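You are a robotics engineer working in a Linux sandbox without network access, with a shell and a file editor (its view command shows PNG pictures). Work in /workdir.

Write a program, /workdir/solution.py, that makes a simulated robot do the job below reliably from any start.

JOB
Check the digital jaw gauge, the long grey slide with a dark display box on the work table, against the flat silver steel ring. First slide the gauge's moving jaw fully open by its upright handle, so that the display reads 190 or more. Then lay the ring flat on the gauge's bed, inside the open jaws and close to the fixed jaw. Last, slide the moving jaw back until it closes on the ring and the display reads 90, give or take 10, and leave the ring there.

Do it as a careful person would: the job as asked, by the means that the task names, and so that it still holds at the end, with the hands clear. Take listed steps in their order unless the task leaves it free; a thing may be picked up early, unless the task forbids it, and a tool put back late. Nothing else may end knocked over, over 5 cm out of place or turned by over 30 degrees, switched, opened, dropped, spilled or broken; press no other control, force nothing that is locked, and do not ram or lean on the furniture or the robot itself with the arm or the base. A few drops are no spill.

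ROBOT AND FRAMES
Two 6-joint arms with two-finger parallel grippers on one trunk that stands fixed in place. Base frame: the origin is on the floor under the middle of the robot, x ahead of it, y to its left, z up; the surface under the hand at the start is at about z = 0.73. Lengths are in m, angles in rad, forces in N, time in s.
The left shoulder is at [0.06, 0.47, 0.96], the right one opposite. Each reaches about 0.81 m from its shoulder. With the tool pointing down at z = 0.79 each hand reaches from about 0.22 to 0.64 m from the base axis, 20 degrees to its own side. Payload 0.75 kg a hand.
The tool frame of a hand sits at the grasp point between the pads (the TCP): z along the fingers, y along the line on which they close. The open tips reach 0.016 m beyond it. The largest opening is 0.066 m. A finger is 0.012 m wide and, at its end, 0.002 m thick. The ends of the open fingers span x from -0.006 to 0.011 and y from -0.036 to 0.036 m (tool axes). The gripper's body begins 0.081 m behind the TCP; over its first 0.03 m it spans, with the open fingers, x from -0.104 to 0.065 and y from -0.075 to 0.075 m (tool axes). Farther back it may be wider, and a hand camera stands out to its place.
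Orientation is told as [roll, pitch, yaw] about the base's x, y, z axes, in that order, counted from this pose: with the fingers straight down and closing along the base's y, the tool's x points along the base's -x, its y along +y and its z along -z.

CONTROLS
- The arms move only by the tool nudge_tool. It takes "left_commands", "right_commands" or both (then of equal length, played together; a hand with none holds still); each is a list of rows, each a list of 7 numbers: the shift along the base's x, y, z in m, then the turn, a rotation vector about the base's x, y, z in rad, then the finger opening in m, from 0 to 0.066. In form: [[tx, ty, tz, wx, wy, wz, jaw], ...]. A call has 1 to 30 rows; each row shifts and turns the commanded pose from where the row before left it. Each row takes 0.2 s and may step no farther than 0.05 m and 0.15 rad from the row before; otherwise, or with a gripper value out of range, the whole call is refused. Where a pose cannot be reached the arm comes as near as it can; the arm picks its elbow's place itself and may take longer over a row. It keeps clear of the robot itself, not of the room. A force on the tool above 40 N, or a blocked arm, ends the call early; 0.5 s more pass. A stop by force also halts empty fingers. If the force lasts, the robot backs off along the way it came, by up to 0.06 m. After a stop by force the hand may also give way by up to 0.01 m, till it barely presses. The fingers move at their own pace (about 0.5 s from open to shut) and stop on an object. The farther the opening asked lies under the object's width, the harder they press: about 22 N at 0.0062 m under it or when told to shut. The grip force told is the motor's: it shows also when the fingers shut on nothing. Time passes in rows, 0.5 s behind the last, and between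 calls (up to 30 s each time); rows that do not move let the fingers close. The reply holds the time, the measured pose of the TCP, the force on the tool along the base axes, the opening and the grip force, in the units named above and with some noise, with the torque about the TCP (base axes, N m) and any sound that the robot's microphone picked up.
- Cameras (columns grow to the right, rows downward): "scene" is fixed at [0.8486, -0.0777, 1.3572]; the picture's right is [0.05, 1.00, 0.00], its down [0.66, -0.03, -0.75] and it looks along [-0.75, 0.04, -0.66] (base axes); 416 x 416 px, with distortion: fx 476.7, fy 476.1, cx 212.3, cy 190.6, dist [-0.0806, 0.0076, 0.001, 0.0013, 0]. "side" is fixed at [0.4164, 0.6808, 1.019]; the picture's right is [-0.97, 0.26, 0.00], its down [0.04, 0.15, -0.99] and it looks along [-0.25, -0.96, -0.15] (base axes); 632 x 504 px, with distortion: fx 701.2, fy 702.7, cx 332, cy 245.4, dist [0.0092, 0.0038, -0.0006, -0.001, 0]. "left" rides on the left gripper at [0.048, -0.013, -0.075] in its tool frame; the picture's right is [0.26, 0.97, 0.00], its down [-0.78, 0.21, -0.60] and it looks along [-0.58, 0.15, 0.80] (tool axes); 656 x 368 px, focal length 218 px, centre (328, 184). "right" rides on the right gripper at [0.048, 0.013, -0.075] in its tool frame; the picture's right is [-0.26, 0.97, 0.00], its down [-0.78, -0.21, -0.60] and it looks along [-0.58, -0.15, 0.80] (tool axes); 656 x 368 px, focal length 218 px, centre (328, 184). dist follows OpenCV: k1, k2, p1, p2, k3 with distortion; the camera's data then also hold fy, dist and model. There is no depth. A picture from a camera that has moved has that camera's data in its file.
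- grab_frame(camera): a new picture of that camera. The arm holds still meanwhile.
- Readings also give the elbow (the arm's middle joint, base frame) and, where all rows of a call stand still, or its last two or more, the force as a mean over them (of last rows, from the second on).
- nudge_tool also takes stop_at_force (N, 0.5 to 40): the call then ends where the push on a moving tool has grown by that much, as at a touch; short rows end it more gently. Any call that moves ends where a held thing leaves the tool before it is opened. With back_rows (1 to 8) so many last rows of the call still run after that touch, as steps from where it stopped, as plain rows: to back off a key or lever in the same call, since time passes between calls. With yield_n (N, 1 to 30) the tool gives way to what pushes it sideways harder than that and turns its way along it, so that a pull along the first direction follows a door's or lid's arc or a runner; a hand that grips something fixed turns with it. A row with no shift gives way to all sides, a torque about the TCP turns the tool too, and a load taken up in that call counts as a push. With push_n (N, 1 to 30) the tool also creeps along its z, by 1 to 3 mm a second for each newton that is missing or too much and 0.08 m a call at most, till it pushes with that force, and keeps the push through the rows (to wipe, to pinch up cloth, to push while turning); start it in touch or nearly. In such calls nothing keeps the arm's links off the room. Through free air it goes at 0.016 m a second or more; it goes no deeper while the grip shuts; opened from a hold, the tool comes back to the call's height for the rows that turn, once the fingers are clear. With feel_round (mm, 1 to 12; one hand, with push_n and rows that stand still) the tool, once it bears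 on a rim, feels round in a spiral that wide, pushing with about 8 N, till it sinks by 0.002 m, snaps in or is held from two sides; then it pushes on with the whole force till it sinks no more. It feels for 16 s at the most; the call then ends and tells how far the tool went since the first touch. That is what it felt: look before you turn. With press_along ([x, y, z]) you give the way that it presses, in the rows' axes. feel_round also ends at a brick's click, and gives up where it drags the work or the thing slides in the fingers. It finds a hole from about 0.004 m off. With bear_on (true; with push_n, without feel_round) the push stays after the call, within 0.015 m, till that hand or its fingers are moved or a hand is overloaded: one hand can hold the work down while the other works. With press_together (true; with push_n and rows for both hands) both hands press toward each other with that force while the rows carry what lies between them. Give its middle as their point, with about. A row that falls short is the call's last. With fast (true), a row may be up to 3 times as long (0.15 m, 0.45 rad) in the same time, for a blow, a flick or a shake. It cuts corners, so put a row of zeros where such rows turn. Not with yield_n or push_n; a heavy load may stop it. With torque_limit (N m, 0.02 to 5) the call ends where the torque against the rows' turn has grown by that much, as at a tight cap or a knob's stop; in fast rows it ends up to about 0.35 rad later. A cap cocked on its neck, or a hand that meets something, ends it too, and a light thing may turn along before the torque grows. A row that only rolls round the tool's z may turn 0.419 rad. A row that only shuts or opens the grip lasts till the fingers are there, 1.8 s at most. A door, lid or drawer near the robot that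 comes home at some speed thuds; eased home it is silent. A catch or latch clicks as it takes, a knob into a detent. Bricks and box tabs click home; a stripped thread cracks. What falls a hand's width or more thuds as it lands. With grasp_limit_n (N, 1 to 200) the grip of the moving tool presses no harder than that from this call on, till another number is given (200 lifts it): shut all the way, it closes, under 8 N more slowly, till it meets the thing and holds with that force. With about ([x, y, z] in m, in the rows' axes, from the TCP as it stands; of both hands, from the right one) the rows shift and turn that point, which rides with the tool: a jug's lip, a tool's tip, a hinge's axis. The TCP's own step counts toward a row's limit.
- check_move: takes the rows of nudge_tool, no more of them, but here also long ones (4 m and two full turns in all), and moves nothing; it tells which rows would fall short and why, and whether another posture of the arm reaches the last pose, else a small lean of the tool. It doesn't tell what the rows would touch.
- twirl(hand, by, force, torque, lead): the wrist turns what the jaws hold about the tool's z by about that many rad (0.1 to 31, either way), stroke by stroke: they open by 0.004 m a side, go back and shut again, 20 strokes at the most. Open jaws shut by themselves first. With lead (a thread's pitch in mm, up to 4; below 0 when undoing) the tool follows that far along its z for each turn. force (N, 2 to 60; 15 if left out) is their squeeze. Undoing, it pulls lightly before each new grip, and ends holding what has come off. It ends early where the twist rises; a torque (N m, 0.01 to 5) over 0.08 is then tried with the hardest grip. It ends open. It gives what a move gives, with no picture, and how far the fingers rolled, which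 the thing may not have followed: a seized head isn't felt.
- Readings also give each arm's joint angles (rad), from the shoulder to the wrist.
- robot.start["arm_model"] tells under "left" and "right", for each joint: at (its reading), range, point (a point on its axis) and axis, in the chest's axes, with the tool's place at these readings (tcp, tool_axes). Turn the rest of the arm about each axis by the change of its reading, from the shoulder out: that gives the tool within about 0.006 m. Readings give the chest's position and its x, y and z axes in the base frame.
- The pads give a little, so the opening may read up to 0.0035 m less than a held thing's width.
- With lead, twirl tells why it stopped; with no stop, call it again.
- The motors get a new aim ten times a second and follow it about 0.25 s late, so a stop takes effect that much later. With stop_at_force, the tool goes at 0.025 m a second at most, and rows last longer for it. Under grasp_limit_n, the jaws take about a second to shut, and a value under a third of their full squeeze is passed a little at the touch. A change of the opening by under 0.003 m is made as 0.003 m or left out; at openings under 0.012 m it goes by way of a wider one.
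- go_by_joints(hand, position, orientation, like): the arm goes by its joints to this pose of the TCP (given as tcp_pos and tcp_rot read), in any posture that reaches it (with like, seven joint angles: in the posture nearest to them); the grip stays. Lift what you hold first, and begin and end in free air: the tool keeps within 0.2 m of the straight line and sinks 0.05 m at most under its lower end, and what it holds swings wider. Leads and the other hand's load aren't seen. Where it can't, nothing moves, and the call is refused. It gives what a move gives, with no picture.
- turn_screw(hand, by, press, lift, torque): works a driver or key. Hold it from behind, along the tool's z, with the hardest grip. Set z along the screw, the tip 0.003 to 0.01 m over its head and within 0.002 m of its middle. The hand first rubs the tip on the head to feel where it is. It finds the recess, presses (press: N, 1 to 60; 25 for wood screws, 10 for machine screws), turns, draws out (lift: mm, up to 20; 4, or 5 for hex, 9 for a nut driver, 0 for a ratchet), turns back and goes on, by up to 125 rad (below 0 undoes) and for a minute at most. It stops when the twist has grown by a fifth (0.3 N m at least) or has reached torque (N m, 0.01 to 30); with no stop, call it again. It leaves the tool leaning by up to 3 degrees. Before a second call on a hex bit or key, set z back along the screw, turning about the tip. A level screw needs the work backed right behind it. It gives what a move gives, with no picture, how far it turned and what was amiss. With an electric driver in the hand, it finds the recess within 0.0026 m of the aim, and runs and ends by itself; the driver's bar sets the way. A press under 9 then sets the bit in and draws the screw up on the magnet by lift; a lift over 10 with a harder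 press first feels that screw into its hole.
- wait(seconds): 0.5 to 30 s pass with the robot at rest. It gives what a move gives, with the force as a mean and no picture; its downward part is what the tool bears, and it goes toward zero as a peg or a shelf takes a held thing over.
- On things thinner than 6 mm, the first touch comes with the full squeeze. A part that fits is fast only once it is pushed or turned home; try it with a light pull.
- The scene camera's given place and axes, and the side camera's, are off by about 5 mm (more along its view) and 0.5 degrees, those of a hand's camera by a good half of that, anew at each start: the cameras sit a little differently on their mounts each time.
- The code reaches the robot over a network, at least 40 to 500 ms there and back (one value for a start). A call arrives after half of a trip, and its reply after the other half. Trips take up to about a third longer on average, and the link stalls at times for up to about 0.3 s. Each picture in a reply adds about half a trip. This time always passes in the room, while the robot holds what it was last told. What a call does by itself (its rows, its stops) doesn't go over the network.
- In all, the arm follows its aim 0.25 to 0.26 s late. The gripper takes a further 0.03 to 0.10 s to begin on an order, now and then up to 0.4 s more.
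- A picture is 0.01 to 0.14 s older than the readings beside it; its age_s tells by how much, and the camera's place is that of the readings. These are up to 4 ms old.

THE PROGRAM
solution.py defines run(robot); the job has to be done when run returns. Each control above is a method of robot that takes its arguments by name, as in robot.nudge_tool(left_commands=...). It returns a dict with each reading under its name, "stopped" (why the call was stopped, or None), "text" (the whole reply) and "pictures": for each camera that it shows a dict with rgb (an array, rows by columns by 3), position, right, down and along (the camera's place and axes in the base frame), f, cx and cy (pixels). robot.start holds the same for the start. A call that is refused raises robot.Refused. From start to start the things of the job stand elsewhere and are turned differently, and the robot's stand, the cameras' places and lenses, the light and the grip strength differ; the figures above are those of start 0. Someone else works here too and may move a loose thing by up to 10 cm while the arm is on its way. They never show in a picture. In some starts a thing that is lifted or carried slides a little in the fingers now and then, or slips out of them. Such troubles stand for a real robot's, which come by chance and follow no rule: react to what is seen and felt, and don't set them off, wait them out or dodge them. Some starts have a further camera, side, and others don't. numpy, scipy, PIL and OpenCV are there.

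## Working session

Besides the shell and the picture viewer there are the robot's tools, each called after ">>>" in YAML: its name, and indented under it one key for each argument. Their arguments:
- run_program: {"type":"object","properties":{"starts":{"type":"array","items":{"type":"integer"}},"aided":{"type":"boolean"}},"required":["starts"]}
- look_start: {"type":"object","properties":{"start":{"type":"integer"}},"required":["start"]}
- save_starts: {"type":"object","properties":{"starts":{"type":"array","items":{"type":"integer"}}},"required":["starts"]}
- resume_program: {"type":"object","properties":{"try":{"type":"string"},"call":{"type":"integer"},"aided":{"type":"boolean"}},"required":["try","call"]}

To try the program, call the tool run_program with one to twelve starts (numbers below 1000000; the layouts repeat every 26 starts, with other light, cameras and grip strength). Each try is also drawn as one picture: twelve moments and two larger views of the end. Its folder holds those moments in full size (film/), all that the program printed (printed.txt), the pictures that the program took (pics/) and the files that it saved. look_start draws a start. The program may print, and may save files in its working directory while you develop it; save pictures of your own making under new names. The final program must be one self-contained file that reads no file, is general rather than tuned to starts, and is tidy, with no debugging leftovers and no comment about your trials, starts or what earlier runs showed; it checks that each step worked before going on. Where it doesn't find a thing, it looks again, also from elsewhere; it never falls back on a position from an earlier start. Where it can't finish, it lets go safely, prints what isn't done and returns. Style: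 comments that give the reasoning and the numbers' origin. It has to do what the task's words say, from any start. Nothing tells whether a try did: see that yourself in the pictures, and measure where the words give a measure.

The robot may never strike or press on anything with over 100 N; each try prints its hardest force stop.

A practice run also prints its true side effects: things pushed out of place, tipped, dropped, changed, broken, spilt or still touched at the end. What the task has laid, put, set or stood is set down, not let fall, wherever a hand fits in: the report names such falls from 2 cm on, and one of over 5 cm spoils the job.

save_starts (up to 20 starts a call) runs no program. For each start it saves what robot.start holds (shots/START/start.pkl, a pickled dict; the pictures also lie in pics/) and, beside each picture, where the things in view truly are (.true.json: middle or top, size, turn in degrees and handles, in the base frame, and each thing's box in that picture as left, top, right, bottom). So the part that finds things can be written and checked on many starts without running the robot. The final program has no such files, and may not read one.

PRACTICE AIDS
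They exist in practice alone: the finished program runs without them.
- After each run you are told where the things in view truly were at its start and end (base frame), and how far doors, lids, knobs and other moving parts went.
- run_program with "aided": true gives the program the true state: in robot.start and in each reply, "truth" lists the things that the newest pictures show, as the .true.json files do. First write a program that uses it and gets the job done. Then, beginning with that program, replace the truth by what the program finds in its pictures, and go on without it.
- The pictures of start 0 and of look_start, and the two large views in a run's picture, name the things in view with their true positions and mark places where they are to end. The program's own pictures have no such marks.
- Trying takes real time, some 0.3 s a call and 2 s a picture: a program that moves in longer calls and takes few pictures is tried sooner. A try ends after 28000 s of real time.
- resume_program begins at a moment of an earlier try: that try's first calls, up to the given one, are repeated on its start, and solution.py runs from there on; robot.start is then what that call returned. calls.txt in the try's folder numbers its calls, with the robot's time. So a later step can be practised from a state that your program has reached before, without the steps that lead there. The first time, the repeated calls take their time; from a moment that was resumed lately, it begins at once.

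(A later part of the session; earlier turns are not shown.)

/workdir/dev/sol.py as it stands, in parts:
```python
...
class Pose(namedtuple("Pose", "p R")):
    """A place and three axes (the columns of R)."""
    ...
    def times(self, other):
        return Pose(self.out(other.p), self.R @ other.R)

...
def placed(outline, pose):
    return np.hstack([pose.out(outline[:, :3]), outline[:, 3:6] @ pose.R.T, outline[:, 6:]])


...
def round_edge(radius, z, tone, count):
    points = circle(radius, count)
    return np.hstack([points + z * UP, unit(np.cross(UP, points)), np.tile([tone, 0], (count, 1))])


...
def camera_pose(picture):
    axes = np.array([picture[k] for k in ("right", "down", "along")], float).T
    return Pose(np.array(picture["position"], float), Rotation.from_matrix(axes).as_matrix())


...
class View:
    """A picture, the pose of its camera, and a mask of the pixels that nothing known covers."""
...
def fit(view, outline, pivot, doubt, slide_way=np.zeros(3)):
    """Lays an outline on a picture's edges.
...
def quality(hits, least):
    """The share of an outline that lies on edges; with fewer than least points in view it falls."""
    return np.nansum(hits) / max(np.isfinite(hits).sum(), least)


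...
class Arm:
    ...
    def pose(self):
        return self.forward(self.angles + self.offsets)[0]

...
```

```bash
cd /workdir && cat dev/p4_job.py; cat dev/shim.py; cat dev/build.py
```

```text
# ---------------------------------------------------------------------------------- the job

FAST, STEADY, SLOW = 0.03, 0.015, 0.006  # m a row: in free air, with the ring, close to things
CLOSED_GAP = 2 * RING_OUTER
# The middle of the laid ring's top in the gauge's frame: 10 mm from the fixed jaw, 13 from the display box.
LAID = np.array([RING_OUTER + 0.01, -0.002, RING_HEIGHT])
CARRY_HEIGHT = DISPLAY_BOX[5] + 0.017  # of the ring's underside over the bed


class Job:
    def __init__(self, robot):
        self.robot = robot
        self.arms = [Arm(robot, name) for name in ("left", "right")]
        self.gauge = self.gap = self.ring = None
        self.held = None  # the ring in the tool frame of the hand that carries it
        self.opened = False

    # -------------------------------------------------------------------------- looking

    def register(self, view, pivot, shift, twist):
        """Corrects a view's pose by the gauge in it and measures the gap; tells if that worked."""
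        outline = gauge_outline(self.gauge, self.gap, view.pose.p)
        if self.ring:
            outline = outline[~hidden(outline[:, :3], view.pose.p, [ring_solid(self.ring)])]
        found = fit(view, outline, pivot, np.r_[3 * [shift], 3 * [twist], 0.003], self.gauge.R[:, 0])
        dbg("  register q %.2f n %d" % (quality(found.hits, 80), np.isfinite(found.hits).sum()), "move", mm(found.motion.out(pivot) - pivot), mm(turn_vector(found.motion.R)), "doubt", mm(found.doubt), "gap", self.gap and mm(self.gap + found.slide), truth(self.gauge))  # DBG
        if quality(found.hits, 80) < 0.42:
            return False
        view.pose = found.motion.inverse().times(view.pose)
        if self.gap is not None:
            self.gap += found.slide
        return True

    def see_gauge(self, arm):
        view, doubt = arm.look(), arm.doubt()
        if self.held:
            self.ring = arm.pose.times(self.held)
        if self.register(view, arm.pose.p, 0.009 * doubt, 0.05 * doubt):
            arm.correct(view.pose)
            view.pose = arm.pose.times(arm.mount)
            dbg("  offsets", mm(arm.offsets), "tcp in gauge", mm(self.gauge.into(arm.pose.p)))  # DBG
        return view

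    def see_handle(self, arm):
        self.see_gauge(arm)
        if arm.doubt() > 0.6:
            raise Setback(f"the {arm.name} camera does not show the gauge")

    def see_ring(self, arm):
        """Finds the ring again, in the hand or close to where it was seen last."""
        view = self.see_gauge(arm)
        expected = arm.pose.times(self.held) if self.held else self.ring
        for shift, tilt in ((0.004, 0.04), (0.012, 0.15)):
            worth, ring = fit_ring(view, expected, self.gauge, self.gap, shift, tilt)
            dbg("  ring q %.2f" % worth, mm(self.gauge.into(ring.p)), "tilt", mm(ring.R[:2, 2]), "moved", mm(ring.p - expected.p), "in tool", mm(arm.pose.into(ring.p)), mm(arm.pose.R.T @ ring.R[:, 2]), truth(self.gauge))  # DBG
            if worth > 0.5:
                self.ring = ring
                self.held = self.held and arm.pose.inverse().times(ring)
                return
        raise Setback("the ring is not where it was")

    def overviews(self):
        """Views of the whole place: the fixed camera's, then, one by one, the hands' from above."""
        picture = self.robot.grab_frame(camera="scene")["pictures"]["scene"]
        yield View(picture, camera_pose(picture)), 0.5

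    def survey(self):
        """Finds the gauge, the gap and the ring afresh."""
        for view, doubt in self.overviews():
            self.gap = self.ring = None
            if self.gauge is None:
                worth, gauge = find_gauge(view)
                if worth < 0.45:
                    continue
                self.gauge = gauge
            if not self.register(view, self.gauge.p, 0.009 * doubt, 0.02 * doubt):
                continue
            self.gap = find_gap(view, self.gauge)
            worth, ring = find_ring(view, self.gauge, self.gap)
            dbg("survey ring q %.2f" % worth, mm(self.gauge.into(ring.p)), ring.p, "tilt", mm(ring.R[:2, 2]), "gap", mm(self.gap), truth(self.gauge))  # DBG
            if worth > 0.55:
                self.ring = ring
                self.register(view, self.gauge.p, 0.002, 0.005)
                return
        raise Setback("the gauge or the ring is not to be seen")

    def ring_is_laid(self):
        u, v, z = self.gauge.into(self.ring.p) - LAID
        return abs(u) < 0.016 and abs(v) < 0.014 and abs(z) < 0.006 and self.ring.R[2, 2] > np.cos(0.1)

    # -------------------------------------------------------------------------- moving

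    def approach(self, arm, target, look, distances, about=TCP):
        """Closes in on target(0) by stages, and leaves each only when a picture shows the hand in line."""
        for distance in distances:
            for _ in range(4):
                arm.go(target(distance), SLOW if distance < 0.035 else STEADY, 0.0015 + 0.02 * distance, about)
                look(arm)
                miss = np.linalg.norm(arm.pose.out(about) - target(distance).out(about))
                dbg("stage", distance, "miss", mm(arm.pose.out(about) - target(distance).out(about)), mm(arm.pose.apart(target(distance))[1]))  # DBG
                if miss < 0.003 + 0.03 * distance:
                    break
            else:
                raise Setback(f"the {arm.name} hand does not come into line")

    def withdraw(self, arm):
        """Lets go, draws the hand back the way it came, and parks it in front of its shoulder."""
        if arm.opening < arm.width - 0.003:
            arm.set_opening(min(arm.width + 0.025, FULLY_OPEN))
        arm.load, self.held = 0.0, None
        if arm.pose.p[2] < SAFE_HEIGHT - 0.02:
            arm.go(backed(arm.pose, 0.04), SLOW, touching=True)
            arm.go(aloft(arm.pose), FAST)
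        arm.opening = FULLY_OPEN
        parked = Pose(arm.points[1] + [0.24, 0, 0.09], HAND_DOWN)
        if arm.pose.apart(parked)[0] > 0.03:
            arm.go(parked, FAST, 0.02)

    def slide(self, goal):
        """Slides the jaw by its handle until it stops at goal, or as far as one grip reaches."""
        arm, axes, end = plan_stroke(self.arms, self.gauge, self.gap, goal)
        arm.go(aloft(knob_grip(self.gauge, self.gap, axes)), FAST)
        self.see_handle(arm)
        self.approach(arm, lambda by: backed(knob_grip(self.gauge, self.gap, axes), by), self.see_handle, (0.045, 0.0))
        arm.set_opening(0.0)
        if abs(arm.width - 2 * KNOB_RADIUS) > 0.006:
            raise Setback("the fingers have missed the handle")
        self.see_gauge(arm)

        sign, trail = np.sign(end - self.gap), 0.003
        for _ in range(12):
            before, start = self.gap, arm.pose
            left = sign * (end - before)
            if end != goal and left < 0.01:
                return
            # Each leg starts where the hand is, so that no sideways strain builds up. It asks for
            # as much more as the soft arm trailed in the last, and 3 mm more to meet the stop.
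            ask = min(max(left, 0) + 0.003, 0.05) + trail
            arm.go(start.shifted(sign * ask * self.gauge.R[:, 0]), SLOW if left < 0.02 else 0.01, touching=True)
            self.gap = np.clip(before + (arm.pose.p - start.p) @ self.gauge.R[:, 0], *sorted((before, goal)))
            self.see_gauge(arm)
            moved = sign * (self.gap - before)
            dbg("leg ask %.1f moved %.1f gap %.1f trail %.1f" % tuple(mm([ask, moved, self.gap, trail])), truth(self.gauge))  # DBG
            if moved < 0.001 and left < 0.004:
                return
            if left > 0.01:
                trail = np.clip(ask - moved, 0, 0.012)
        raise Setback("the jaw does not come to its stop")

    def holding(self, point, axes):
        """The hand's pose, turned about like axes, in which the ring is level at this point."""
        axes = tipped(axes @ self.held.R[:, 2]).T @ axes
        return Pose(point - axes @ self.held.p, axes)

    def lay_ring(self):
        goal = Pose(self.gauge.out(LAID), np.eye(3))
        plan = plan_carry(self.arms, self.gauge, self.gap, self.ring, goal)
        if plan.cost > UNWORKABLE:
            raise Setback("there is no room to grip the ring")
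        arm, origin = plan.arm, self.ring

        def grip(by):
            if np.linalg.norm(self.ring.p - origin.p) > 0.025:
                raise Setback("the ring has been moved")
            return backed(ring_grip(self.ring, plan.pick, plan.side), by)

        arm.opening = RING_OPENING
        if arm.angles_when_seen is None:
            # The ring alone does not tell how the hand is off: look at the gauge first.
            arm.go(aloft(ring_grip(goal, plan.place, plan.side)), FAST)
            self.see_handle(arm)
        arm.go(aloft(grip(0)), FAST)
        self.see_ring(arm)
        self.approach(arm, grip, self.see_ring, (0.09, 0.04, 0.006))
        arm.go(grip(-0.001), SLOW, touching=True)
        arm.set_opening(0.0)
        if abs(arm.width - (RING_OUTER - RING_INNER)) > 0.005:
            raise Setback("the fingers have missed the ring")
        self.held = arm.pose.inverse().times(self.ring)
        self.see_ring(arm)

        arm.load = RING_WEIGHT
        # Just off the table first, and out from under the slab; then over the display box.
        point = self.ring.p + 0.012 * UP
        point[0] = max(point[0], SLAB[1] + RING_OUTER + 0.02)
        arm.go(arm.pose.shifted(point - self.ring.p), SLOW, 0.004)
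        self.see_ring(arm)
        point[2] = goal.p[2] + CARRY_HEIGHT
        arm.go(self.holding(point, plan.pick), STEADY, 0.004, self.held.p)
        self.see_ring(arm)
        self.approach(arm, lambda by: self.holding(goal.p + by * UP, plan.place), self.see_ring,
                      (CARRY_HEIGHT, 0.03, 0.006), self.held.p)
        arm.go(self.holding(goal.p - 0.003 * UP, plan.place), SLOW, touching=True)
        self.see_ring(arm)

    # -------------------------------------------------------------------------- the order of steps

    def next_step(self):
        """Looks how things stand and does what is due; tells whether the job is done."""
        for arm in self.arms:
            self.withdraw(arm)
        self.survey()
        is_open = self.gap > FULL_GAP - 0.005
        self.opened = self.opened or is_open
        if self.opened and self.ring_is_laid():
            if self.gap < CLOSED_GAP + 0.004:
                return True
            self.slide(CLOSED_GAP)
        elif is_open:
            self.lay_ring()
        else:
            self.slide(FULL_GAP)
        return False


def run(robot):
    job = Job(robot)
    for _ in range(10):
        try:
            if job.next_step():
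                print("Done: the jaw is closed on the ring.")
                return
        except Setback as setback:
            print("Setback:", setback)
    print("Not done.")


# ---------------------------------------------------------------------------------- development only
import pickle, time, traceback
np.set_printoptions(linewidth=220, suppress=True, precision=4)
STATE = {"t": 0.0, "truth": {}}
def mm(v): return np.round(np.asarray(v) * 1000, 1)
def dbg(*a): print("%6.1f" % STATE["t"], *a, flush=True)
def truth(gauge):
    T = STATE["truth"]
    if "jaw gauge bed" not in T: return ""
    b = T["jaw gauge bed"]; R = turn(np.radians(b["yaw"]) * UP); g = Pose(np.array(b["top"]) - 0.055 * R[:, 0], R)
    s = ""
    if "ring gauge" in T: s += " TRUE ring %s tilt %s" % (mm(g.into(np.array(T["ring gauge"]["centre"]) + 0.009 * UP)), T["ring gauge"].get("tilt"))
    if "sliding gauge jaw" in T: s += " gap %.1f" % (200 - 1000 * T["sliding gauge jaw"].get("now", np.nan))
    return s
class Spy:
    def __init__(s, robot):
        s.r, s.start, s.Refused, s.L = robot, robot.start, robot.Refused, [("start", {}, robot.start)]
        s.note(robot.start)
    def note(s, rep):
        STATE["t"] = rep.get("time_s", STATE["t"])
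        for t in rep.get("truth") or []: STATE["truth"][t["name"]] = t
    def __getattr__(s, name):
        def call(**kw):
            rep = getattr(s.r, name)(**kw); s.L.append((name, kw, rep)); s.note(rep)
            if name == "nudge_tool":
                h = "left" if "left_commands" in kw else "right"
                extra = [l for l in rep["text"].split("\n") if not l.startswith(("left", "right", "chest", "time_s", "stops so far"))]
                dbg("    #%d" % (len(s.L) - 1), h, rep[h + "_tcp_pos"], "F", rep[h + "_wrist_force"], "w", rep[h + "_width"], rep[h + "_finger_force"], *extra)
            else: dbg("    #%d" % (len(s.L) - 1), name, kw)
            return rep
        return call
if "run" in globals():
    real_run = run
    def run(robot):
        spy = Spy(robot)
        try: real_run(spy)
        finally:
            if SAVE_LOG: pickle.dump(spy.L, open("log.pkl", "wb"))
SAVE_LOG = True
import sys, re
parts=['p1_vision','p2_arm','p3_plan','p4_job']
import os
src=''.join(open(f'/workdir/dev/{p}.py').read() for p in parts if os.path.exists(f'/workdir/dev/{p}.py'))
dev=src+open('/workdir/dev/shim.py').read()
open('/workdir/dev/sol.py','w').write(dev)
clean=''.join(l for l in src.splitlines(True) if not l.rstrip().endswith('# DBG'))
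open('/workdir/dev/clean.py','w').write(clean)
if len(sys.argv)>1:
    open('/workdir/solution.py','w').write(clean if sys.argv[1]=='clean' else dev)
print(len(clean.splitlines()),'lines')
```

```bash
cd /workdir && ls runs runs/006_start0 runs/006_start0/pics | head -80; cat dev/t11.py; cat dev/common.py; cut -c1-260 runs/006_start0/printed.txt | head -150
```

```text
runs:
003_start0
004_start12
005_start26
005_start6
006_start0

runs/006_start0:
calls.txt
film
film.png
log.pkl
pics
printed.txt
solution.py

runs/006_start0/pics:
000_left.json
000_left.png
000_right.json
000_right.png
000_scene.json
000_scene.png
000_side.json
000_side.png
004_scene.json
004_scene.png
009_right.json
009_right.png
011_right.json
011_right.png
014_right.json
014_right.png
016_right.json
016_right.png
018_right.json
018_right.png
021_right.json
021_right.png
023_right.json
023_right.png
030_scene.json
030_scene.png
034_left.json
034_left.png
037_left.json
037_left.png
041_left.json
041_left.png
046_left.json
046_left.png
048_left.json
048_left.png
050_left.json
050_left.png
053_left.json
053_left.png
055_left.json
055_left.png
064_scene.json
064_scene.png
072_right.json
072_right.png
076_right.json
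076_right.png
085_scene.json
085_scene.png
089_right.json
089_right.png
095_right.json
095_right.png
099_right.json
099_right.png
106_scene.json
106_scene.png
110_right.json
110_right.png
116_right.json
116_right.png
118_right.json
import sys; sys.path.insert(0,'/workdir/dev')
from sol import *
import sol, json
from PIL import Image
def load(path):
    p=json.load(open(path+'.json')); p['rgb']=np.array(Image.open(path+'.png').convert('RGB')); return p
out=[]
for path,c in (('runs/006_start0/pics/099_right',[0.234,0.041,.748]),('runs/006_start0/pics/076_right',[0.234,0.041,.748]),('runs/004_start12/pics/030_right',[0.311,-0.013,.748]),('runs/004_start12/pics/025_right',[0.311,-0.013,.748])):
    p=load(path); v=View(p,camera_pose(p)); ring=Pose(np.array(c),np.eye(3))
    o=np.vstack([round_edge(0.0435,0,1,72),round_edge(0.0257,0,-1,56)])
    f=fit(v,placed(o,ring),ring.p,np.array([.01,.01,.01,.08,.08,0,0])); ring=f.motion.times(ring)
    o=np.vstack([round_edge(0.0435,0,1,72),round_edge(0.0257,0,-1,56)])
    # polar unwrapping in the plane of the top
    r=np.arange(0.018,0.056,0.0001); a=np.linspace(0,2*np.pi,720)
    P=np.stack([np.outer(r,np.cos(a)),np.outer(r,np.sin(a)),np.zeros((len(r),720))],-1)
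    im=v.sample(v.rgb,v.project(ring.out(P))).copy()
    for rr in (0.025,0.026,0.043,0.044,0.045): im[int(round((rr-0.018)/0.0001)),::6]=(255,0,0)
    out.append(im)
    pix,n,miss,w=v.match(placed(o,ring)[:,:3],placed(o,ring)[:,3:6],o[:,6],4)
    print(path,quality(f.hits[:72],1),quality(f.hits[72:],1),np.median(miss[:72]),np.median(miss[72:]))
Image.fromarray(np.vstack([np.hstack(out[:2]),np.hstack(out[2:])])).save('dev/a.png')
import pickle, json, numpy as np, cv2, glob, os
def load(i):
    s=pickle.load(open(f'/workdir/shots/{i}/start.pkl','rb'))
    T={}
    for f in glob.glob(f'/workdir/shots/{i}/pics/*.true.json'):
        for t in json.load(open(f))['things']:
            T.setdefault(t['name'],t)
    return s,T
def gframe(T):
    b=T['jaw gauge bed']; a=np.radians(b['yaw'])
    R=np.array([[np.cos(a),-np.sin(a),0],[np.sin(a),np.cos(a),0],[0,0,1]])
    o=np.array(b['top'])-0.055*R[:,0]
    return o,R
def proj(p,P):
    P=np.atleast_2d(P)-p['position']
    x=P@p['right'];y=P@p['down'];z=P@p['along']
    x=x/z;y=y/z
    if 'dist' in p:
        k1,k2,p1,p2,k3=p['dist']; r=x*x+y*y; g=1+k1*r+k2*r*r+k3*r**3
        x,y=x*g+2*p1*x*y+p2*(r+2*x*x), y*g+p1*(r+2*y*y)+2*p2*x*y
    return np.c_[p['f']*x+p['cx'],p.get('fy',p['f'])*y+p['cy']]
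def ray(p,uv):
    K=np.array([[p['f'],0,p['cx']],[0,p.get('fy',p['f']),p['cy']],[0,0,1]])
    n=cv2.undistortPoints(np.array(uv,float).reshape(-1,1,2),K,np.array(p.get('dist',[0]*5),float)).reshape(-1,2)
    return n[:,:1]*p['right']+n[:,1:]*p['down']+p['along']
def box(u0,u1,v0,v1,z0,z1):
    c=np.array([[u,v,z] for u in(u0,u1) for v in (v0,v1) for z in (z0,z1)])
    return [(c[a],c[b]) for a in range(8) for b in range(a) if bin(a^b).count('1')==1]
   3.4     #1 left [0.2998, 0.4673, 1.0612] F [11.7, -1.7, 4.4] w 0.066 0.1
   3.4    follow left 12 way [-1 -1  1  1  1 -1] short [  6.2   8.9  30.4 -21.1 -27.5   8.3] fric [ 3. 22. 11.  5.  7.  4.] droop [  0.  -4. -18.   0.   8.   0.] err [  0.1   2.7 -11.3  21.   12.    2.1] True
   6.2     #2 right [0.3002, -0.4674, 1.0621] F [12.2, 1.3, 4.2] w 0.066 0.1
   6.2    follow right 10 way [-1 -1  1  1  1 -1] short [  0.9   8.9  33.5 -14.  -30.4  -1. ] fric [ 3. 22. 11.  5.  7.  4.] droop [  0.  -4. -18.   0.   8.   0.] err [  0.1  -2.6 -12.2 -14.   12.    1.9] True
   6.2     #3 grab_frame {'camera': 'scene'}
   6.2   register q 0.68 n 687 move [ 0.1 -0.  -0. ] [ 0.   2.4 -0.1] doubt [1.  0.3 1.4 4.4 6.3 3.3 3. ] gap None  TRUE ring [206.8 177.4  -4. ] tilt 0 gap 10.0
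   6.2 survey ring q 0.79 [208.  178.4  -4.1] [0.2335 0.0381 0.7479] tilt [25.3  0.3] gap 10.0  TRUE ring [206.8 177.4  -4. ] tilt 0 gap 10.0
   6.2   register q 0.69 n 811 move [-0.1 -0.  -0. ] [-0.3  0.5 -0.2] doubt [0.7 0.3 1.  3.2 4.1 2.5 0.4] gap 10.1  TRUE ring [206.8 177.4  -4. ] tilt 0 gap 10.0
   6.2 stroke right yaw 20 lean 15 to 0.137 [1.3 0.6 0.5 0.7 1.3 7.3 inf] [inf 3.  2.6 2.1 2.  2.3 3. ]
  13.8     #4 right [0.4307, -0.107, 0.9196] F [-11.0, -12.3, 0.8] w 0.066 0.0
  13.8    follow right 14 way [ 1  1 -1 -1 -1  1] short [  5.9 -23.    1.   12.   19.3  10.4] fric [ 3. 22. 11.  5.  7.  4.] droop [  0.9   4.9   2.  -14.  -12.   -1. ] err [ -5.7   0.9  10.4  11.9   6.8 -10.3] True
  14.8     #5 right [0.4243, -0.1044, 0.9214] F [5.0, 3.4, -7.7] w 0.066 0.1
  14.8    follow right 1 way [ 1 -1 -1  1  1  1] short [ -4.  -18.1   1.5   2.7   4.4  -4.4] fric [ 5.9 12.  10.5  2.5  3.5  8. ] droop [ 3.8 -5.1  2.5 -4.5  3.8  5.4] err [ 0.7 -1.7  8.6  9.7 -6.9 -1.2] True
  15.8     #6 right [0.4239, -0.1102, 0.9272] F [11.0, 12.2, -3.4] w 0.066 0.1
  15.8    follow right 1 way [-1 -1  1  1  1 -1] short [  4.7   4.4 -15.3  -2.5   2.3   8.3] fric [ 5.9 21.1 10.5  3.9  5.7  8. ] droop [ -0.2 -14.2   4.   -3.1   6.    1. ] err [ 1.1  4.1  2.8  6.7 -6.9 -2.9] True
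  15.8     #7 grab_frame {'camera': 'right'}
  15.8   register q 0.73 n 407 move [ 1.1  3.9 -2.6] [-71.8 -45.1 130.2] doubt [0.7 1.  1.2 5.3 5.3 3.5 0.5] gap 10.2  TRUE ring [206.8 177.4  -4. ] tilt 0 gap 10.0
  15.8   offsets [-24.9 -21.6  24.7  63.8 -16.3  91.1] tcp in gauge [ 17.4  28.8 177.8]
  17.9     #8 right [0.4386, -0.0972, 0.8694] F [-11.2, -13.1, 0.3] w 0.066 0.0
  17.9    follow right 5 way [ 1  1 -1 -1 -1 -1] short [  0.3   8.2 -15.8  -1.6  11.    5.2] fric [ 3.6 21.1  5.5  3.9  5.7  3.8] droop [ 2.2 -9.9 -6.3 -5.6  8.3  5.2] err [ 1.6  1.3  0.3 -2.5  0.7 -6.2] True
  17.9     #9 grab_frame {'camera': 'right'}
  17.9   register q 0.65 n 377 move [ 1.1 -0.6  1. ] [ 0.9  1.  -0.2] doubt [0.4 0.6 0.8 3.8 4.8 3.1 0.4] gap 10.3  TRUE ring [206.8 177.4  -4. ] tilt 0 gap 10.0
  17.9   offsets [-21.8 -21.1  27.6  60.9 -19.3  95.7] tcp in gauge [ 26.4  11.6 119.2]
  17.9 stage 0.045 miss [-2.8 -0.8 -1.1] 6.5
  20.7     #10 right [0.4523, -0.0935, 0.8267] F [-11.7, -11.1, 3.9] w 0.066 0.0
  20.7    follow right 8 way [-1  1 -1 -1 -1  1] short [ 1.5  0.7 -1.1  3.8 -1.3 -3.6] fric [ 3.7 25.2 13.4  4.6  3.5  3.8] droop [  2.3  -5.7 -14.2  -6.4  17.2  10.4] err [-0.7  1.3 -0.1  2.6  1.2  3.4] True
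  20.7     #11 grab_frame {'camera': 'right'}
  20.7   register q 0.63 n 289 move [-0.2  0.5  1.7] [-1.4  5.6 -2.4] doubt [0.3 0.3 0.4 3.6 4.6 2.9 0.3] gap 10.1  TRUE ring [206.8 177.4  -4. ] tilt 0 gap 10.0
  20.7   offsets [-22.  -21.4  35.9  56.  -32.1  97.4] tcp in gauge [25.9 -3.  75.1]
  20.7 stage 0.0 miss [ 0.6 -1.8 -1.7] 7.7
  22.6     #12 right [0.4528, -0.0932, 0.8268] F [-8.8, -8.5, 3.6] w 0.0254 22.0
  22.6     #13 grab_frame {'camera': 'right'}
  22.6   register q 0.63 n 281 move [-0.2  0.3  0.3] [-1.   0.4 -0.6] doubt [0.3 0.4 0.5 4.1 4.8 3.  0.4] gap 8.3  TRUE ring [206.8 177.4  -4. ] tilt 0 gap 8.5
  22.6   offsets [-22.9 -21.9  38.1  56.6 -34.9  95.9] tcp in gauge [25.9 -3.6 75. ]
  25.0     #14 right [0.4418, -0.0449, 0.8268] F [-10.3, -17.9, 2.2] w 0.0254 22.0
  25.0    follow right 6 way [ 1  1 -1 -1  1  1] short [ 5.5 -0.8  1.4  1.3 -4.4  4.8] fric [ 3.  25.2 13.4  4.6  3.5  2. ] droop [  3.1  -5.1 -15.3  -2.6  15.9   8.6] err [-2.3  2.7  0.1  5.2 -0.8  1.3] False
  25.0     #15 grab_frame {'camera': 'right'}
  25.0   register q 0.64 n 317 move [ 1.  -0.6 -0.4] [-0.1 -9.9  2.4] doubt [0.3 0.5 0.3 2.9 3.4 2.1 0.5] gap 58.7  TRUE ring [206.8 177.4  -4. ] tilt 0 gap 58.4
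  25.0   offsets [-23.4 -19.5  30.3  66.7 -23.8  92. ] tcp in gauge [76.6 -4.3 75.3]
  25.0 leg ask 53.0 moved 50.4 gap 58.7 trail 3.0  TRUE ring [206.8 177.4  -4. ] tilt 0 gap 58.4
  27.3     #16 right [0.4308, 0.0027, 0.827] F [-11.6, -22.5, 2.4] w 0.0254 21.8
  27.3    follow right 6 way [ 1  1 -1 -1  1  1] short [  2.6   6.5 -13.7   9.4   8.1  -2.1] fric [ 3.  25.2 13.4  4.6  3.5  2. ] droop [  3.1  -5.1 -15.3  -2.6  15.9   8.6] err [-1.8  2.8 -0.1  3.6  7.3  0.2] False
  27.3     #17 grab_frame {'camera': 'right'}
  27.3   register q 0.60 n 310 move [ 1.9 -0.7 -0.7] [ 3.2 10.4  6.1] doubt [0.2 0.8 0.2 3.9 2.5 2.8 0.8] gap 109.5  TRUE ring [206.8 177.4  -4. ] tilt 0 gap 107.6
  27.3   offsets [-15.8 -24.2  38.8  51.4 -27.9 111.5] tcp in gauge [127.3  -3.1  75.6]
  27.3 leg ask 52.6 moved 50.8 gap 109.5 trail 2.6  TRUE ring [206.8 177.4  -4. ] tilt 0 gap 107.6
  29.2     #18 right [0.4246, 0.029, 0.8269] F [-13.9, -26.5, 3.2] w 0.0254 21.8
  29.2    follow right 4 way [ 1  1 -1 -1  1  1] short [  5.7  12.6 -24.3   4.   11.9   2.5] fric [ 3.  25.2 13.4  4.6  3.5  2. ] droop [  3.1  -5.1 -15.3  -2.6  15.9   8.6] err [-2.3  4.  -0.3  2.7  2.9 -0.2] False
  29.2     #19 grab_frame {'camera': 'right'}
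  29.2   register q 0.62 n 287 move [0.8 0.9 0.5] [-1.6  3.5  0.3] doubt [0.2 1.  0.3 4.5 2.9 3.4 1. ] gap 136.7  TRUE ring [206.8 177.4  -4. ] tilt 0 gap 134.4
  29.2   offsets [-14.8 -32.9  58.5  47.7 -41.4 116.4] tcp in gauge [154.   -3.2  75.2]
  29.2 leg ask 32.0 moved 27.2 gap 136.7 trail 1.8  TRUE ring [206.8 177.4  -4. ] tilt 0 gap 134.4
  30.8     #20 right [0.4196, 0.0318, 0.8243] F [-14.8, -23.9, 1.0] w 0.0505 0.0
  33.0     #21 right [0.4068, 0.0261, 0.8577] F [13.7, 19.3, -4.9] w 0.0505 0.0
  33.0    follow right 7 way [ 1 -1  1  1  1  1] short [  0.3  -0.8 -14.5  -5.2  -2.   -5.9] fric [ 3.  25.2 13.4  4.6  3.5  2. ] droop [  3.1  -5.1 -15.3  -2.6  15.9   8.6] err [  2.6   3.    5.6  10.5 -13.3   7.3] False
  34.4     #22 right [0.3858, 0.0215, 0.9336] F [0.5, -0.5, -7.0] w 0.0505 0.1
  34.4    follow right 3 way [ 1 -1 -1  1  1 -1] short [-3.2  8.3 -6.  -1.6 -0.9 -7.1] fric [ 3.  25.2 13.4  4.6  3.5  2. ] droop [  3.1  -5.1 -15.3  -2.6  15.9   8.6] err [ 2.4 -0.2 -2.8 -4.  -0.9  3.9] True
  38.6     #23 right [0.31, -0.4742, 1.0756] F [2.1, 1.9, -7.8] w 0.066 0.1
  38.6    follow right 17 way [-1 -1 -1  1  1 -1] short [  3.9   3.1  51.1 -12.8 -34.3   1.2] fric [ 3.  25.2 16.4  4.6  3.5  5.6] droop [ -0.1   3.2 -18.3  -4.2  14.9   5. ] err [ -2.7  -1.6 -16.  -13.1  19.7   3.8] True
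  38.6     #24 grab_frame {'camera': 'scene'}
  38.6   register q 0.67 n 687 move [ 0.  -0.1 -0. ] [ 1.1  2.6 -1.3] doubt [1.  0.3 1.4 4.4 6.4 3.3 3. ] gap None  TRUE ring [206.8 177.4  -4. ] tilt 0 gap 134.5
  38.6 survey ring q 0.80 [207.9 178.5  -4.2] [0.2334 0.038  0.7478] tilt [23.2  0.8] gap 134.0  TRUE ring [206.8 177.4  -4. ] tilt 0 gap 134.5
  38.6   register q 0.68 n 809 move [-0.1  0.  -0.1] [0.2 0.6 0.1] doubt [0.7 0.3 1.  3.2 4.1 2.5 0.5] gap 135.3  TRUE ring [206.8 177.4  -4. ] tilt 0 gap 134.5
  38.6 stroke left yaw 0 lean 15 to 0.200 [0.7 0.6 0.5 0.5 0.5 0.5 0.5] [inf 1.2 1.1 1.1 1.  1.  0.7]
  44.8     #25 left [0.3963, 0.025, 0.9197] F [-12.3, 21.6, -3.2] w 0.066 0.1
  44.8    follow left 16 way [ 1  1 -1 -1  1  1] short [ -5.   -7.1 -24.9  22.7  27.4  -2.9] fric [ 3. 22. 11.  5.  7.  4.] droop [  6.2   4.9   2.  -20.  -12.    8.3] err [ -0.8  -0.9  10.3 -15.3  15.3  11.7] True
  45.8     #26 left [0.3963, 0.0248, 0.9272] F [6.8, -10.9, -2.0] w 0.066 0.0
  45.8    follow left 1 way [-1 -1 -1  1  1 -1] short [ 0.3 -5.  -0.7  4.6  0.9  0.7] fric [ 1.5 18.5 21.   2.5  7.   2.5] droop [ 2.7  1.4 -8.  -2.5  8.   6.9] err [-0.8 -0.7  2.8 -6.8  1.2  1.2] True
  45.8     #27 grab_frame {'camera': 'left'}
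  45.8   register q 0.73 n 380 move [-5.   1.5  0.6] [-31.4 -11.6  29.5] doubt [0.8 1.8 0.6 7.  4.6 3.5 0.9] gap 134.2  TRUE ring [206.8 177.4  -4. ] tilt 0 gap 134.5
  45.8   offsets [ -5.   40.6 -72.1   0.3  54.6 -48.6] tcp in gauge [155.4  18.3 175.9]
  47.9     #28 left [0.4028, 0.03, 0.8639] F [2.2, -5.0, 6.5] w 0.066 0.0
  47.9    follow left 5 way [-1  1  1 -1 -1  1] short [ -0.5  -4.2 -24.5   5.9   9.3  -1. ] fric [ 1.5 21.  21.   4.8  7.   2.2] droop [ 3.  -1.1 -8.7 -0.2  8.9  7.2] err [  2.5  -4.8   9.7 -18.8  -6.7   3.3] True
  48.9     #29 left [0.4051, 0.0255, 0.8753] F [8.2, -12.4, -4.0] w 0.066 0.1
  48.9    follow left 1 way [-1 -1 -1  1  1 -1] short [ 0.3  2.8  1.  -1.4 -4.1 -2.7] fric [ 1.5 18.9 11.   2.5  3.5  2. ] droop [  2.5  -3.2 -18.7   3.4  14.7   6.4] err [ 0.2 -0.3 -1.7  1.2 -1.  -4.2] True
  48.9     #30 grab_frame {'camera': 'left'}
  48.9   register q 0.65 n 329 move [ 2.4 -0.  -0.9] [-2.1  5.3 -4.4] doubt [0.5 1.3 0.4 5.7 3.7 3.3 0.9] gap 133.9  TRUE ring [206.8 177.4  -4. ] tilt 0 gap 134.5
  48.9   offsets [  1.   34.3 -62.7  -7.4  53.1 -35.6] tcp in gauge [154.5  11.7 123.2]
  48.9 stage 0.045 miss [-3.3  0.5  3. ] 10.5
  50.2     #31 left [0.4051, 0.0247, 0.8732] F [-11.3, 15.6, 0.9] w 0.066 0.0
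  50.2    follow left 1 way [-1  1 -1  1  1 -1] short [-4.2  5.2 -7.5  0.2  0.2 -4.8] fric [ 1.5 17.5 10.5  2.5  3.5  3.3] droop [  2.8  -1.8 -18.2   1.9  10.7   5. ] err [ 2.7  0.1 -0.5 -0.6 -1.2 -0.3] True
  51.2     #32 left [0.4087, 0.0249, 0.8725] F [-13.3, 19.3, -1.1] w 0.066 0.1
  51.2    follow left 1 way [-1  1 -1  1  1 -1] short [ 1.5 -1.8  2.6 -0.6 -0.3  1.8] fric [ 1.5 20.  10.5  2.5  3.5  3.3] droop [ -1.4   0.7 -25.7   2.1  10.9   0.2] err [-0.9 -0.1  0.2  0.3 -0.1 -0. ] True
  51.2     #33 grab_frame {'camera': 'left'}
  51.2   register q 0.67 n 319 move [ 0.1  0.3 -0. ] [-1.2  0.6 -0.8] doubt [0.4 1.1 0.3 5.  3.6 2.9 0.8] gap 133.6  TRUE ring [206.8 177.4  -4. ] tilt 0 gap 134.5
  51.2   offsets [  1.9  35.7 -65.4  -8.7  55.4 -34.1] tcp in gauge [152.5   8.1 120.3]
  51.2 stage 0.045 miss [ 0.5 -0.4  0.1] 1.8
  54.0     #34 left [0.4177, 0.0257, 0.8284] F [1.2, -2.6, 4.8] w 0.066 0.1
  54.0    follow left 8 way [-1  1  1 -1 -1  1] short [ -2.6   5.4 -16.1   4.8  10.9  -6.7] fric [ 1.5 20.  10.5  2.5  3.5  3.3] droop [  0.1  -1.  -23.1   1.5  10.6   2. ] err [ 1.8 -0.9  1.5 -0.3  2.7  0.2] True
  55.0     #35 left [0.4181, 0.0259, 0.8273] F [-10.1, 14.0, 2.0] w 0.066 0.0
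  55.0    follow left 1 way [-1  1 -1  1  1 -1] short [-0.3 -3.3 -1.5 -2.2 -4.2  1.7] fric [ 1.5 20.   5.5  2.5  3.5  2. ] droop [ -2.5   4.3 -34.2   6.3  21.5  -3.4] err [ 1.4 -1.1  2.6 -6.8 -6.5  0.4] True
  56.0     #36 left [0.4205, 0.024, 0.8296] F [-1.9, 2.4, -8.4] w 0.066 0.0
  56.0    follow left 1 way [-1 -1 -1 -1 -1  1] short [ 1.6 -2.5  3.7 -2.8  2.7  0.5] fric [ 1.5 20.   6.3  2.5  3.5  2. ] droop [ -2.8   1.  -35.    4.1  17.4  -1.7] err [-1.   0.8  0.3  4.6 -0.1 -1.5] True
  56.0     #37 grab_frame {'camera': 'left'}
  56.0   register q 0.64 n 211 move [ 0.1  0.5 -0.3] [-2.3 -0.1  0. ] doubt [0.3 1.2 0.3 5.9 4.1 5.5 1.2] gap 133.0  TRUE ring [206.8 177.4  -4. ] tilt 0 gap 134.5
  56.0   offsets [  3.   38.3 -71.5  -9.5  61.1 -34. ] tcp in gauge [149.1  -3.3  76.9]
  56.0 stage 0.0 miss [ 0.6 -0.5  0.1] 4.0
  57.7     #38 left [0.4214, 0.0234, 0.8301] F [12.4, -18.5, -0.8] w 0.0271 22.4
  57.7     #39 grab_frame {'camera': 'left'}
  57.7   register q 0.64 n 252 move [ 0.3 -0.4 -0.1] [1.4 0.9 0.9] doubt [0.3 1.1 0.3 5.1 3.7 4.6 1.1] gap 131.8  TRUE ring [206.8 177.4  -4. ] tilt 0 gap 133.4
  57.7   offsets [  3.   34.9 -65.3  -9.8  56.5 -33.8] tcp in gauge [148.4  -4.   77.6]
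  60.1     #40 left [0.4092, 0.0764, 0.8291] F [13.6, -18.9, -0.3] w 0.0261 21.7
  60.1    follow left 6 way [-1 -1  1 -1 -1  1] short [ 2.  -4.9  6.3  0.6 -0.4  2.4] fric [ 1.5 21.3  6.3  3.9  3.5  2.3] droop [ -1.2  -0.2 -31.3   2.7  20.1  -1.4] err [-1.7  0.4  0.6 -0.2  1.2  0.5] False
  60.1     #41 grab_frame {'camera': 'left'}
  60.1   register q 0.67 n 230 move [ 1.1 -1.8 -0.3] [-0.  -7.5  0.2] doubt [0.3 1.  0.7 4.9 5.6 3.8 1. ] gap 186.3  TRUE ring [206.8 177.4  -4. ] tilt 0 gap 188.1
  60.1   offsets [  0.2  29.9 -58.8  -1.6  58.1 -41.2] tcp in gauge [202.7  -4.9  77.5]
  60.1 leg ask 53.0 moved 54.5 gap 186.3 trail 3.0  TRUE ring [206.8 177.4  -4. ] tilt 0 gap 188.1
  61.8     #42 left [0.4066, 0.0882, 0.8292] F [16.6, -22.9, -3.6] w 0.0261 22.2
  61.8    follow left 3 way [-1 -1  1 -1 -1 -1] short [-2.1 -9.1 15.6 -2.8  3.3  2.5] fric [ 1.5 21.3  6.3  3.9  3.5  2.3] droop [ -1.2  -0.2 -31.3   2.7  20.1  -1.4] err [-1.8  4.8 -0.   8.7  3.9  3.8] False
  61.8     #43 grab_frame {'camera': 'left'}
  61.8   register q 0.68 n 235 move [ 0.4 -0.7 -0. ] [ 2.1 -0.6  1. ] doubt [0.3 0.8 0.8 4.3 5.4 3.2 0.8] gap 198.5  TRUE ring [206.8 177.4  -4. ] tilt 0 gap 200.0
  61.8   offsets [ -0.8  26.5 -52.6   0.2  53.5 -43.1] tcp in gauge [215.   -4.9  77.4]
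  61.8 leg ask 16.7 moved 12.2 gap 198.5 trail 0.0  TRUE ring [206.8 177.4  -4. ] tilt 0 gap 200.0
  63.6     #44 left [0.4065, 0.0884, 0.8291] F [21.4, -32.6, -7.8] w 0.0257 22.0
  63.6    follow left 2 way [-1 -1  1 -1 -1 -1] short [ -5.1 -14.1  23.5  -3.6   8.6   1.2] fric [ 1.5 21.3  6.3  3.9  3.5  2.3] droop [ -1.2  -0.2 -31.3   2.7  20.1  -1.4] err [-2.4  8.5 -0.  16.2  7.9  6.2] False
  63.6     #45 grab_frame {'camera': 'left'}
  63.6   register q 0.72 n 249 move [1.  0.1 0.2] [ 1.1  5.1 -1.3] doubt [0.3 0.7 0.7 4.1 4.6 2.9 0.7] gap 198.9  TRUE ring [206.8 177.4  -4. ] tilt 0 gap 200.0
  63.6   offsets [  2.3  23.6 -45.5  -6.8  47.  -33.4] tcp in gauge [215.4  -4.1  76.9]
  63.6 leg ask 9.0 moved 0.4 gap 198.9 trail 4.5  TRUE ring [206.8 177.4  -4. ] tilt 0 gap 200.0
  64.5     #46 left [0.4063, 0.091, 0.8298] F [-3.5, 5.1, 1.1] w 0.0508 0.0 stopped in row 1 (left hand): the force on the tool passed its limit at 40 N (the readings are from after the stop); the commanded pose is now the measured one
Setback: stopped in row 1 (left hand): the force on the tool passed its limit at 40 N (the readings are from after the stop); the commanded pose is now the measured one
  66.8     #47 left [0.3976, 0.0878, 0.8714] F [4.2, -2.9, -7.8] w 0.0505 0.1
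  66.8    follow left 7 way [ 1 -1  1  1  1 -1] short [ -3.5  -7.7  26.8   0.2 -17.2  -5. ] fric [ 1.5 21.3  6.3  3.9  3.5  2.3] droop [ -1.2  -0.2 -31.3   2.7  20.1  -1.4] err [-2.   4.6 -3.8  2.1  2.8 -4.9] False
  68.2     #48 left [0.3849, 0.0818, 0.9335] F [0.0, 1.0, -8.5] w 0.0505 0.1
  68.2    follow left 3 way [ 1 -1 -1  1  1 -1] short [ -4.7 -15.9  41.5   0.9 -15.7  -9. ] fric [ 1.5 21.3  6.3  3.9  3.5  2.3] droop [ -1.2  -0.2 -31.3   2.7  20.1  -1.4] err [-3.4  7.9 -5.1  9.7  7.  -7. ] True
  69.2     #49 left [0.3852, 0.0829, 0.9385] F [11.4, -17.3, 1.2] w 0.0505 0.0
  69.2    follow left 1 way [-1 -1  1  1 -1 -1] short [-2.1 -0.4 32.  -0.3 -7.3 -0.3] fric [ 1.5 21.3  5.5  3.9  3.5  2.3] droop [ -5.9 -16.2 -12.1   3.6   4.3 -10.4] err [ -3.7   6.8 -10.1  19.9  14.5   0.2] True
  70.2     #50 left [0.3831, 0.0869, 0.9329] F [11.7, -16.8, 0.6] w 0.0505 0.0
  70.2    follow left 1 way [-1 -1  1  1 -1 -1] short [ 1.2  2.6 10.  -5.2  1.8 10.4] fric [ 2.6 21.3 15.5  3.9  7.1  2.3] droop [ -7.  -16.6  -2.1   3.3   0.7 -10.7] err [-1.6  2.8 -4.5 11.8  5.   7.6] True
  73.8     #51 left [0.298, 0.466, 1.052] F [1.2, -2.4, -9.6] w 0.066 0.0
  73.8    follow left 14 way [-1 -1 -1 -1  1 -1] short [  1.9  13.3  22.7 -18.3 -16.1  -7.8] fric [ 2.6 21.3 15.5  3.9  7.1  2.3] droop [ -5.8 -14.    8.   -1.9   2.6  -0.3] err [ -0.4   3.2 -10.1  18.5  19.9 -10.1] True
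  73.8     #52 grab_frame {'camera': 'scene'}
  73.8   register q 0.68 n 687 move [-0.1 -0.2 -0.1] [ 1.1  2.3 -1.6] doubt [1.  0.3 1.4 4.4 6.5 3.3 3. ] gap None  TRUE ring [206.8 177.4  -4. ] tilt 0 gap 200.0
  73.8 survey ring q 0.80 [207.9 178.5  -4.1] [0.2334 0.038  0.7479] tilt [24.5  1.2] gap 200.0  TRUE ring [206.8 177.4  -4. ] tilt 0 gap 200.0
  73.8   register q 0.68 n 808 move [-0.1  0.  -0.1] [0.3 0.3 0.3] doubt [0.7 0.3 1.  3.2 4.1 2.5 0.6] gap 200.7  TRUE ring [206.8 177.4  -4. ] tilt 0 gap 200.0
  73.8 carry left 1 lean -20 yaw 80 -> 170 cost 12.4 = 3.7 + 7.2 near 2.8 3.5
  73.8 carry right 1 lean 10 yaw 100 -> 90 cost 4.5 = 1.4 + 2.7 near 1.0 1.7
  73.8 carry left -1 lean 25 yaw -140 -> -50 cost 7.4 = 1.0 + 4.2 near 0.8 2.2
  73.8 carry right -1 lean 15 yaw 170 -> 10 cost 4.1 = 1.1 + 1.8 near 0.8 1.4
  82.6     #53 right [0.2959, -0.1153, 0.9593] F [-8.4, -11.2, -3.5] w 0.0449 0.1
  85.4     #54 right [0.2853, -0.0017, 0.9163] F [-12.2, -22.0, -3.2] w 0.0449 0.1
  85.4    follow right 40 way [ 1  1 -1  1  1 -1] short [ -1.3 -64.3  76.   14.9 -56.9 -13.8] fric [ 1.5 25.2 16.4  4.6  3.5  5.6] droop [  2.3   6.3   1.7 -17.   -5.1   6.3] err [-3.5 -1.3 11.6 48.4 -9.8 -0.9] True
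  86.4     #55 right [0.2811, -0.0052, 0.9082] F [14.0, 26.0, 0.6] w 0.0449 0.1
  86.4    follow right 1 way [-1 -1  1  1 -1 -1] short [ -0.3 -57.9  33.5   2.8 -37.3   0.5] fric [ 1.5 15.2 16.4  4.6  3.5  5.6] droop [  1.   -3.7  21.7  -2.1 -25.1  -7.6] err [  0.7   2.2  19.7  53.4 -28.8  -8.9] True
  87.4     #56 right [0.2809, -0.0043, 0.9127] F [13.4, 22.0, -1.1] w 0.0449 0.1
  87.4    follow right 1 way [-1 -1  1  1 -1 -1] short [ -0.1 -38.2  14.5  -0.6 -17.   -0.1] fric [ 1.6 25.2 22.   4.6 13.5  5.6] droop [  0.8 -13.7  36.1   0.7 -35.1  -7.1] err [  0.9   1.3  15.2  34.4 -21.1  -3.6] True
  88.6     #57 right [0.281, -0.004, 0.9193] F [13.4, 25.4, 1.0] w 0.0449 0.0
  88.6    follow right 1 way [-1 -1  1  1 -1 -1] short [  0.6 -10.6 -11.4  -2.5   7.9   1.7] fric [ 1.6 25.2 22.   4.6 13.5  5.6] droop [  0.7 -33.7  50.6   0.  -52.   -7.1] err [ 0.8  1.   8.6 10.7 -9.2  0.9] True
  88.6     #58 grab_frame {'camera': 'right'}
  88.6   register q 0.13 n 18 move [ 2.7 -1.8 -0.9] [-15.3  -0.9 -18.5] doubt [ 6.3  7.7  8.4 32.8 34.7 37.   3. ] gap 200.7  TRUE ring [206.8 177.4  -4. ] tilt 0 gap 200.0
```

```bash
cd /workdir && export OMP_NUM_THREADS=1 && cat dev/t10.py; cat > dev/t12.py <<'EOF'
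import sys; sys.path.insert(0,'/workdir/dev')
from sol import *
import sol, json, glob
from PIL import Image
def load(path):
    p=json.load(open(path+'.json')); p['rgb']=np.array(Image.open(path+'.png').convert('RGB')); return p
cases=[(f[:-5],[0.234,0.041,.748]) for f in sorted(glob.glob('runs/006_start0/pics/*_right.json')) if int(f.split('/')[-1][:3])>70][:8]+[('runs/004_start12/pics/030_right',[0.311,-0.013,.748]),('runs/004_start12/pics/025_right',[0.311,-0.013,.748])]
for path,c in cases:
    p=load(path); v=View(p,camera_pose(p)); ring=Pose(np.array(c),np.eye(3))
    s=''
    for ro,ri in ((0.0443,0.0257),(0.045,0.025),(0.0447,0.025),(0.045,0.0247),(0.045,0.0253)):
        o=np.vstack([round_edge(ro,0,1,72),round_edge(ri,0,-1,56)])
        f=fit(v,placed(o,ring),ring.p,np.array([.01,.01,.01,.08,.08,0,0])); r=f.motion.times(ring)
        s+='  %.2f/%.2f z%.1f'%(quality(f.hits[:72],1),quality(f.hits[72:],1),1000*(r.p[2]-.748))
    print(path[-22:],'%.3f'%np.linalg.norm(v.pose.p-ring.p),s)
EOF
python3 dev/t12.py
```

```text
import sys; sys.path.insert(0,'/workdir/dev')
from sol import *
from scipy.optimize import least_squares
L=pickle.load(open(f'runs/{sys.argv[1]}/log.pkl','rb'))
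class R: pass
rb=R(); rb.start=L[0][2]
arms={n:Arm(rb,n) for n in('left','right')}
aim={n:a.aim for n,a in arms.items()}
D=[];ep=0
for i,(n,kw,rep) in enumerate(L[1:],1):
    if n=='nudge_tool':
        h='left' if 'left_commands' in kw else 'right'; a=arms[h]; m0=a.angles
        for r in kw[h+'_commands']:
            prev=aim[h]
            aim[h]=Pose(aim[h].p+r[:3],turn(r[3:6])@aim[h].R)
            if np.abs(r[:6]).max()>0: last=(prev,aim[h])
        for b in arms.values(): b.read(rep)
        qa=a.solve(aim[h],a.angles)[0]; v=a.solve(last[1],a.angles)[0]-a.solve(last[0],a.angles)[0]
        ok=(v*(a.angles-m0)>0)&(np.abs(a.angles-m0)>0.006)&(np.abs(v)>0.004)
        if h=='right' and rep[h+'_finger_force']<5 and len(kw[h+'_commands'])<30 and not rep['stopped']:
            D.append((ep,a.angles,qa-a.angles,np.sign(v),ok,np.linalg.inv(a.forward(a.angles)[1]),v))
        if rep['stopped']:
            ep+=1
            for k,b in arms.items(): aim[k]=b.forward(b.angles)[0]
print(len(D))
for name,use in (('joint per epoch',0),('cart per epoch + joint',1),('cart only',2),('cart + visc',3)):
    def res(x):
        c=x[:12].reshape(2,6); f=x[12:18]; g=x[18:24]; w=x[24:30]
        return np.concatenate([((lag-(c[e] if use==0 else Ji@c[e])-s*f-g*(use==1)-w*v*(use==3))*ok) for e,q,lag,s,ok,Ji,v in D]+[x*0.01])
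    r=least_squares(res,np.zeros(30),loss='soft_l1',f_scale=0.004)
    e=r.fun[:-30].reshape(-1,6); ok=np.array([d[4] for d in D])
    print(name,'rms',mm(np.sqrt((e**2).sum(0)/ok.sum(0))));print(mm(r.x.reshape(-1,6)))
_start0/pics/072_right 0.263   0.96/0.50 z-5.3  0.98/0.91 z-8.2  0.97/0.87 z-6.9  0.98/0.94 z-7.9  0.97/0.84 z-8.5
_start0/pics/076_right 0.175   0.87/0.45 z-5.0  0.89/0.89 z-6.7  0.89/0.87 z-5.8  0.88/0.88 z-6.7  0.88/0.85 z-6.8
_start0/pics/089_right 0.268   0.96/0.52 z-5.3  0.97/0.91 z-8.3  0.97/0.88 z-6.9  0.98/0.94 z-8.0  0.97/0.85 z-8.6
_start0/pics/095_right 0.177   0.90/0.48 z-4.8  0.91/0.89 z-6.7  0.91/0.88 z-5.8  0.90/0.86 z-6.7  0.91/0.85 z-6.9
_start0/pics/099_right 0.130   0.81/0.23 z-4.6  0.81/0.68 z-5.8  0.81/0.66 z-5.2  0.81/0.65 z-5.8  0.81/0.62 z-5.9
_start0/pics/110_right 0.267   0.96/0.52 z-3.4  0.97/0.91 z-6.8  0.97/0.88 z-5.2  0.97/0.94 z-6.5  0.97/0.84 z-6.9
_start0/pics/116_right 0.187   0.91/0.50 z-4.0  0.92/0.90 z-6.3  0.92/0.89 z-5.2  0.92/0.87 z-6.3  0.92/0.87 z-6.4
_start0/pics/118_right 0.177   0.90/0.50 z-3.8  0.91/0.91 z-6.0  0.91/0.90 z-5.0  0.90/0.87 z-6.0  0.91/0.88 z-6.1
start12/pics/030_right 0.092   0.69/0.47 z-4.6  0.72/0.65 z-5.7  0.70/0.60 z-5.3  0.72/0.62 z-5.7  0.67/0.53 z-6.0
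start12/pics/025_right 0.144   0.81/0.52 z-4.5  0.80/0.78 z-6.7  0.82/0.82 z-5.8  0.79/0.64 z-6.6  0.82/0.83 z-6.8
```

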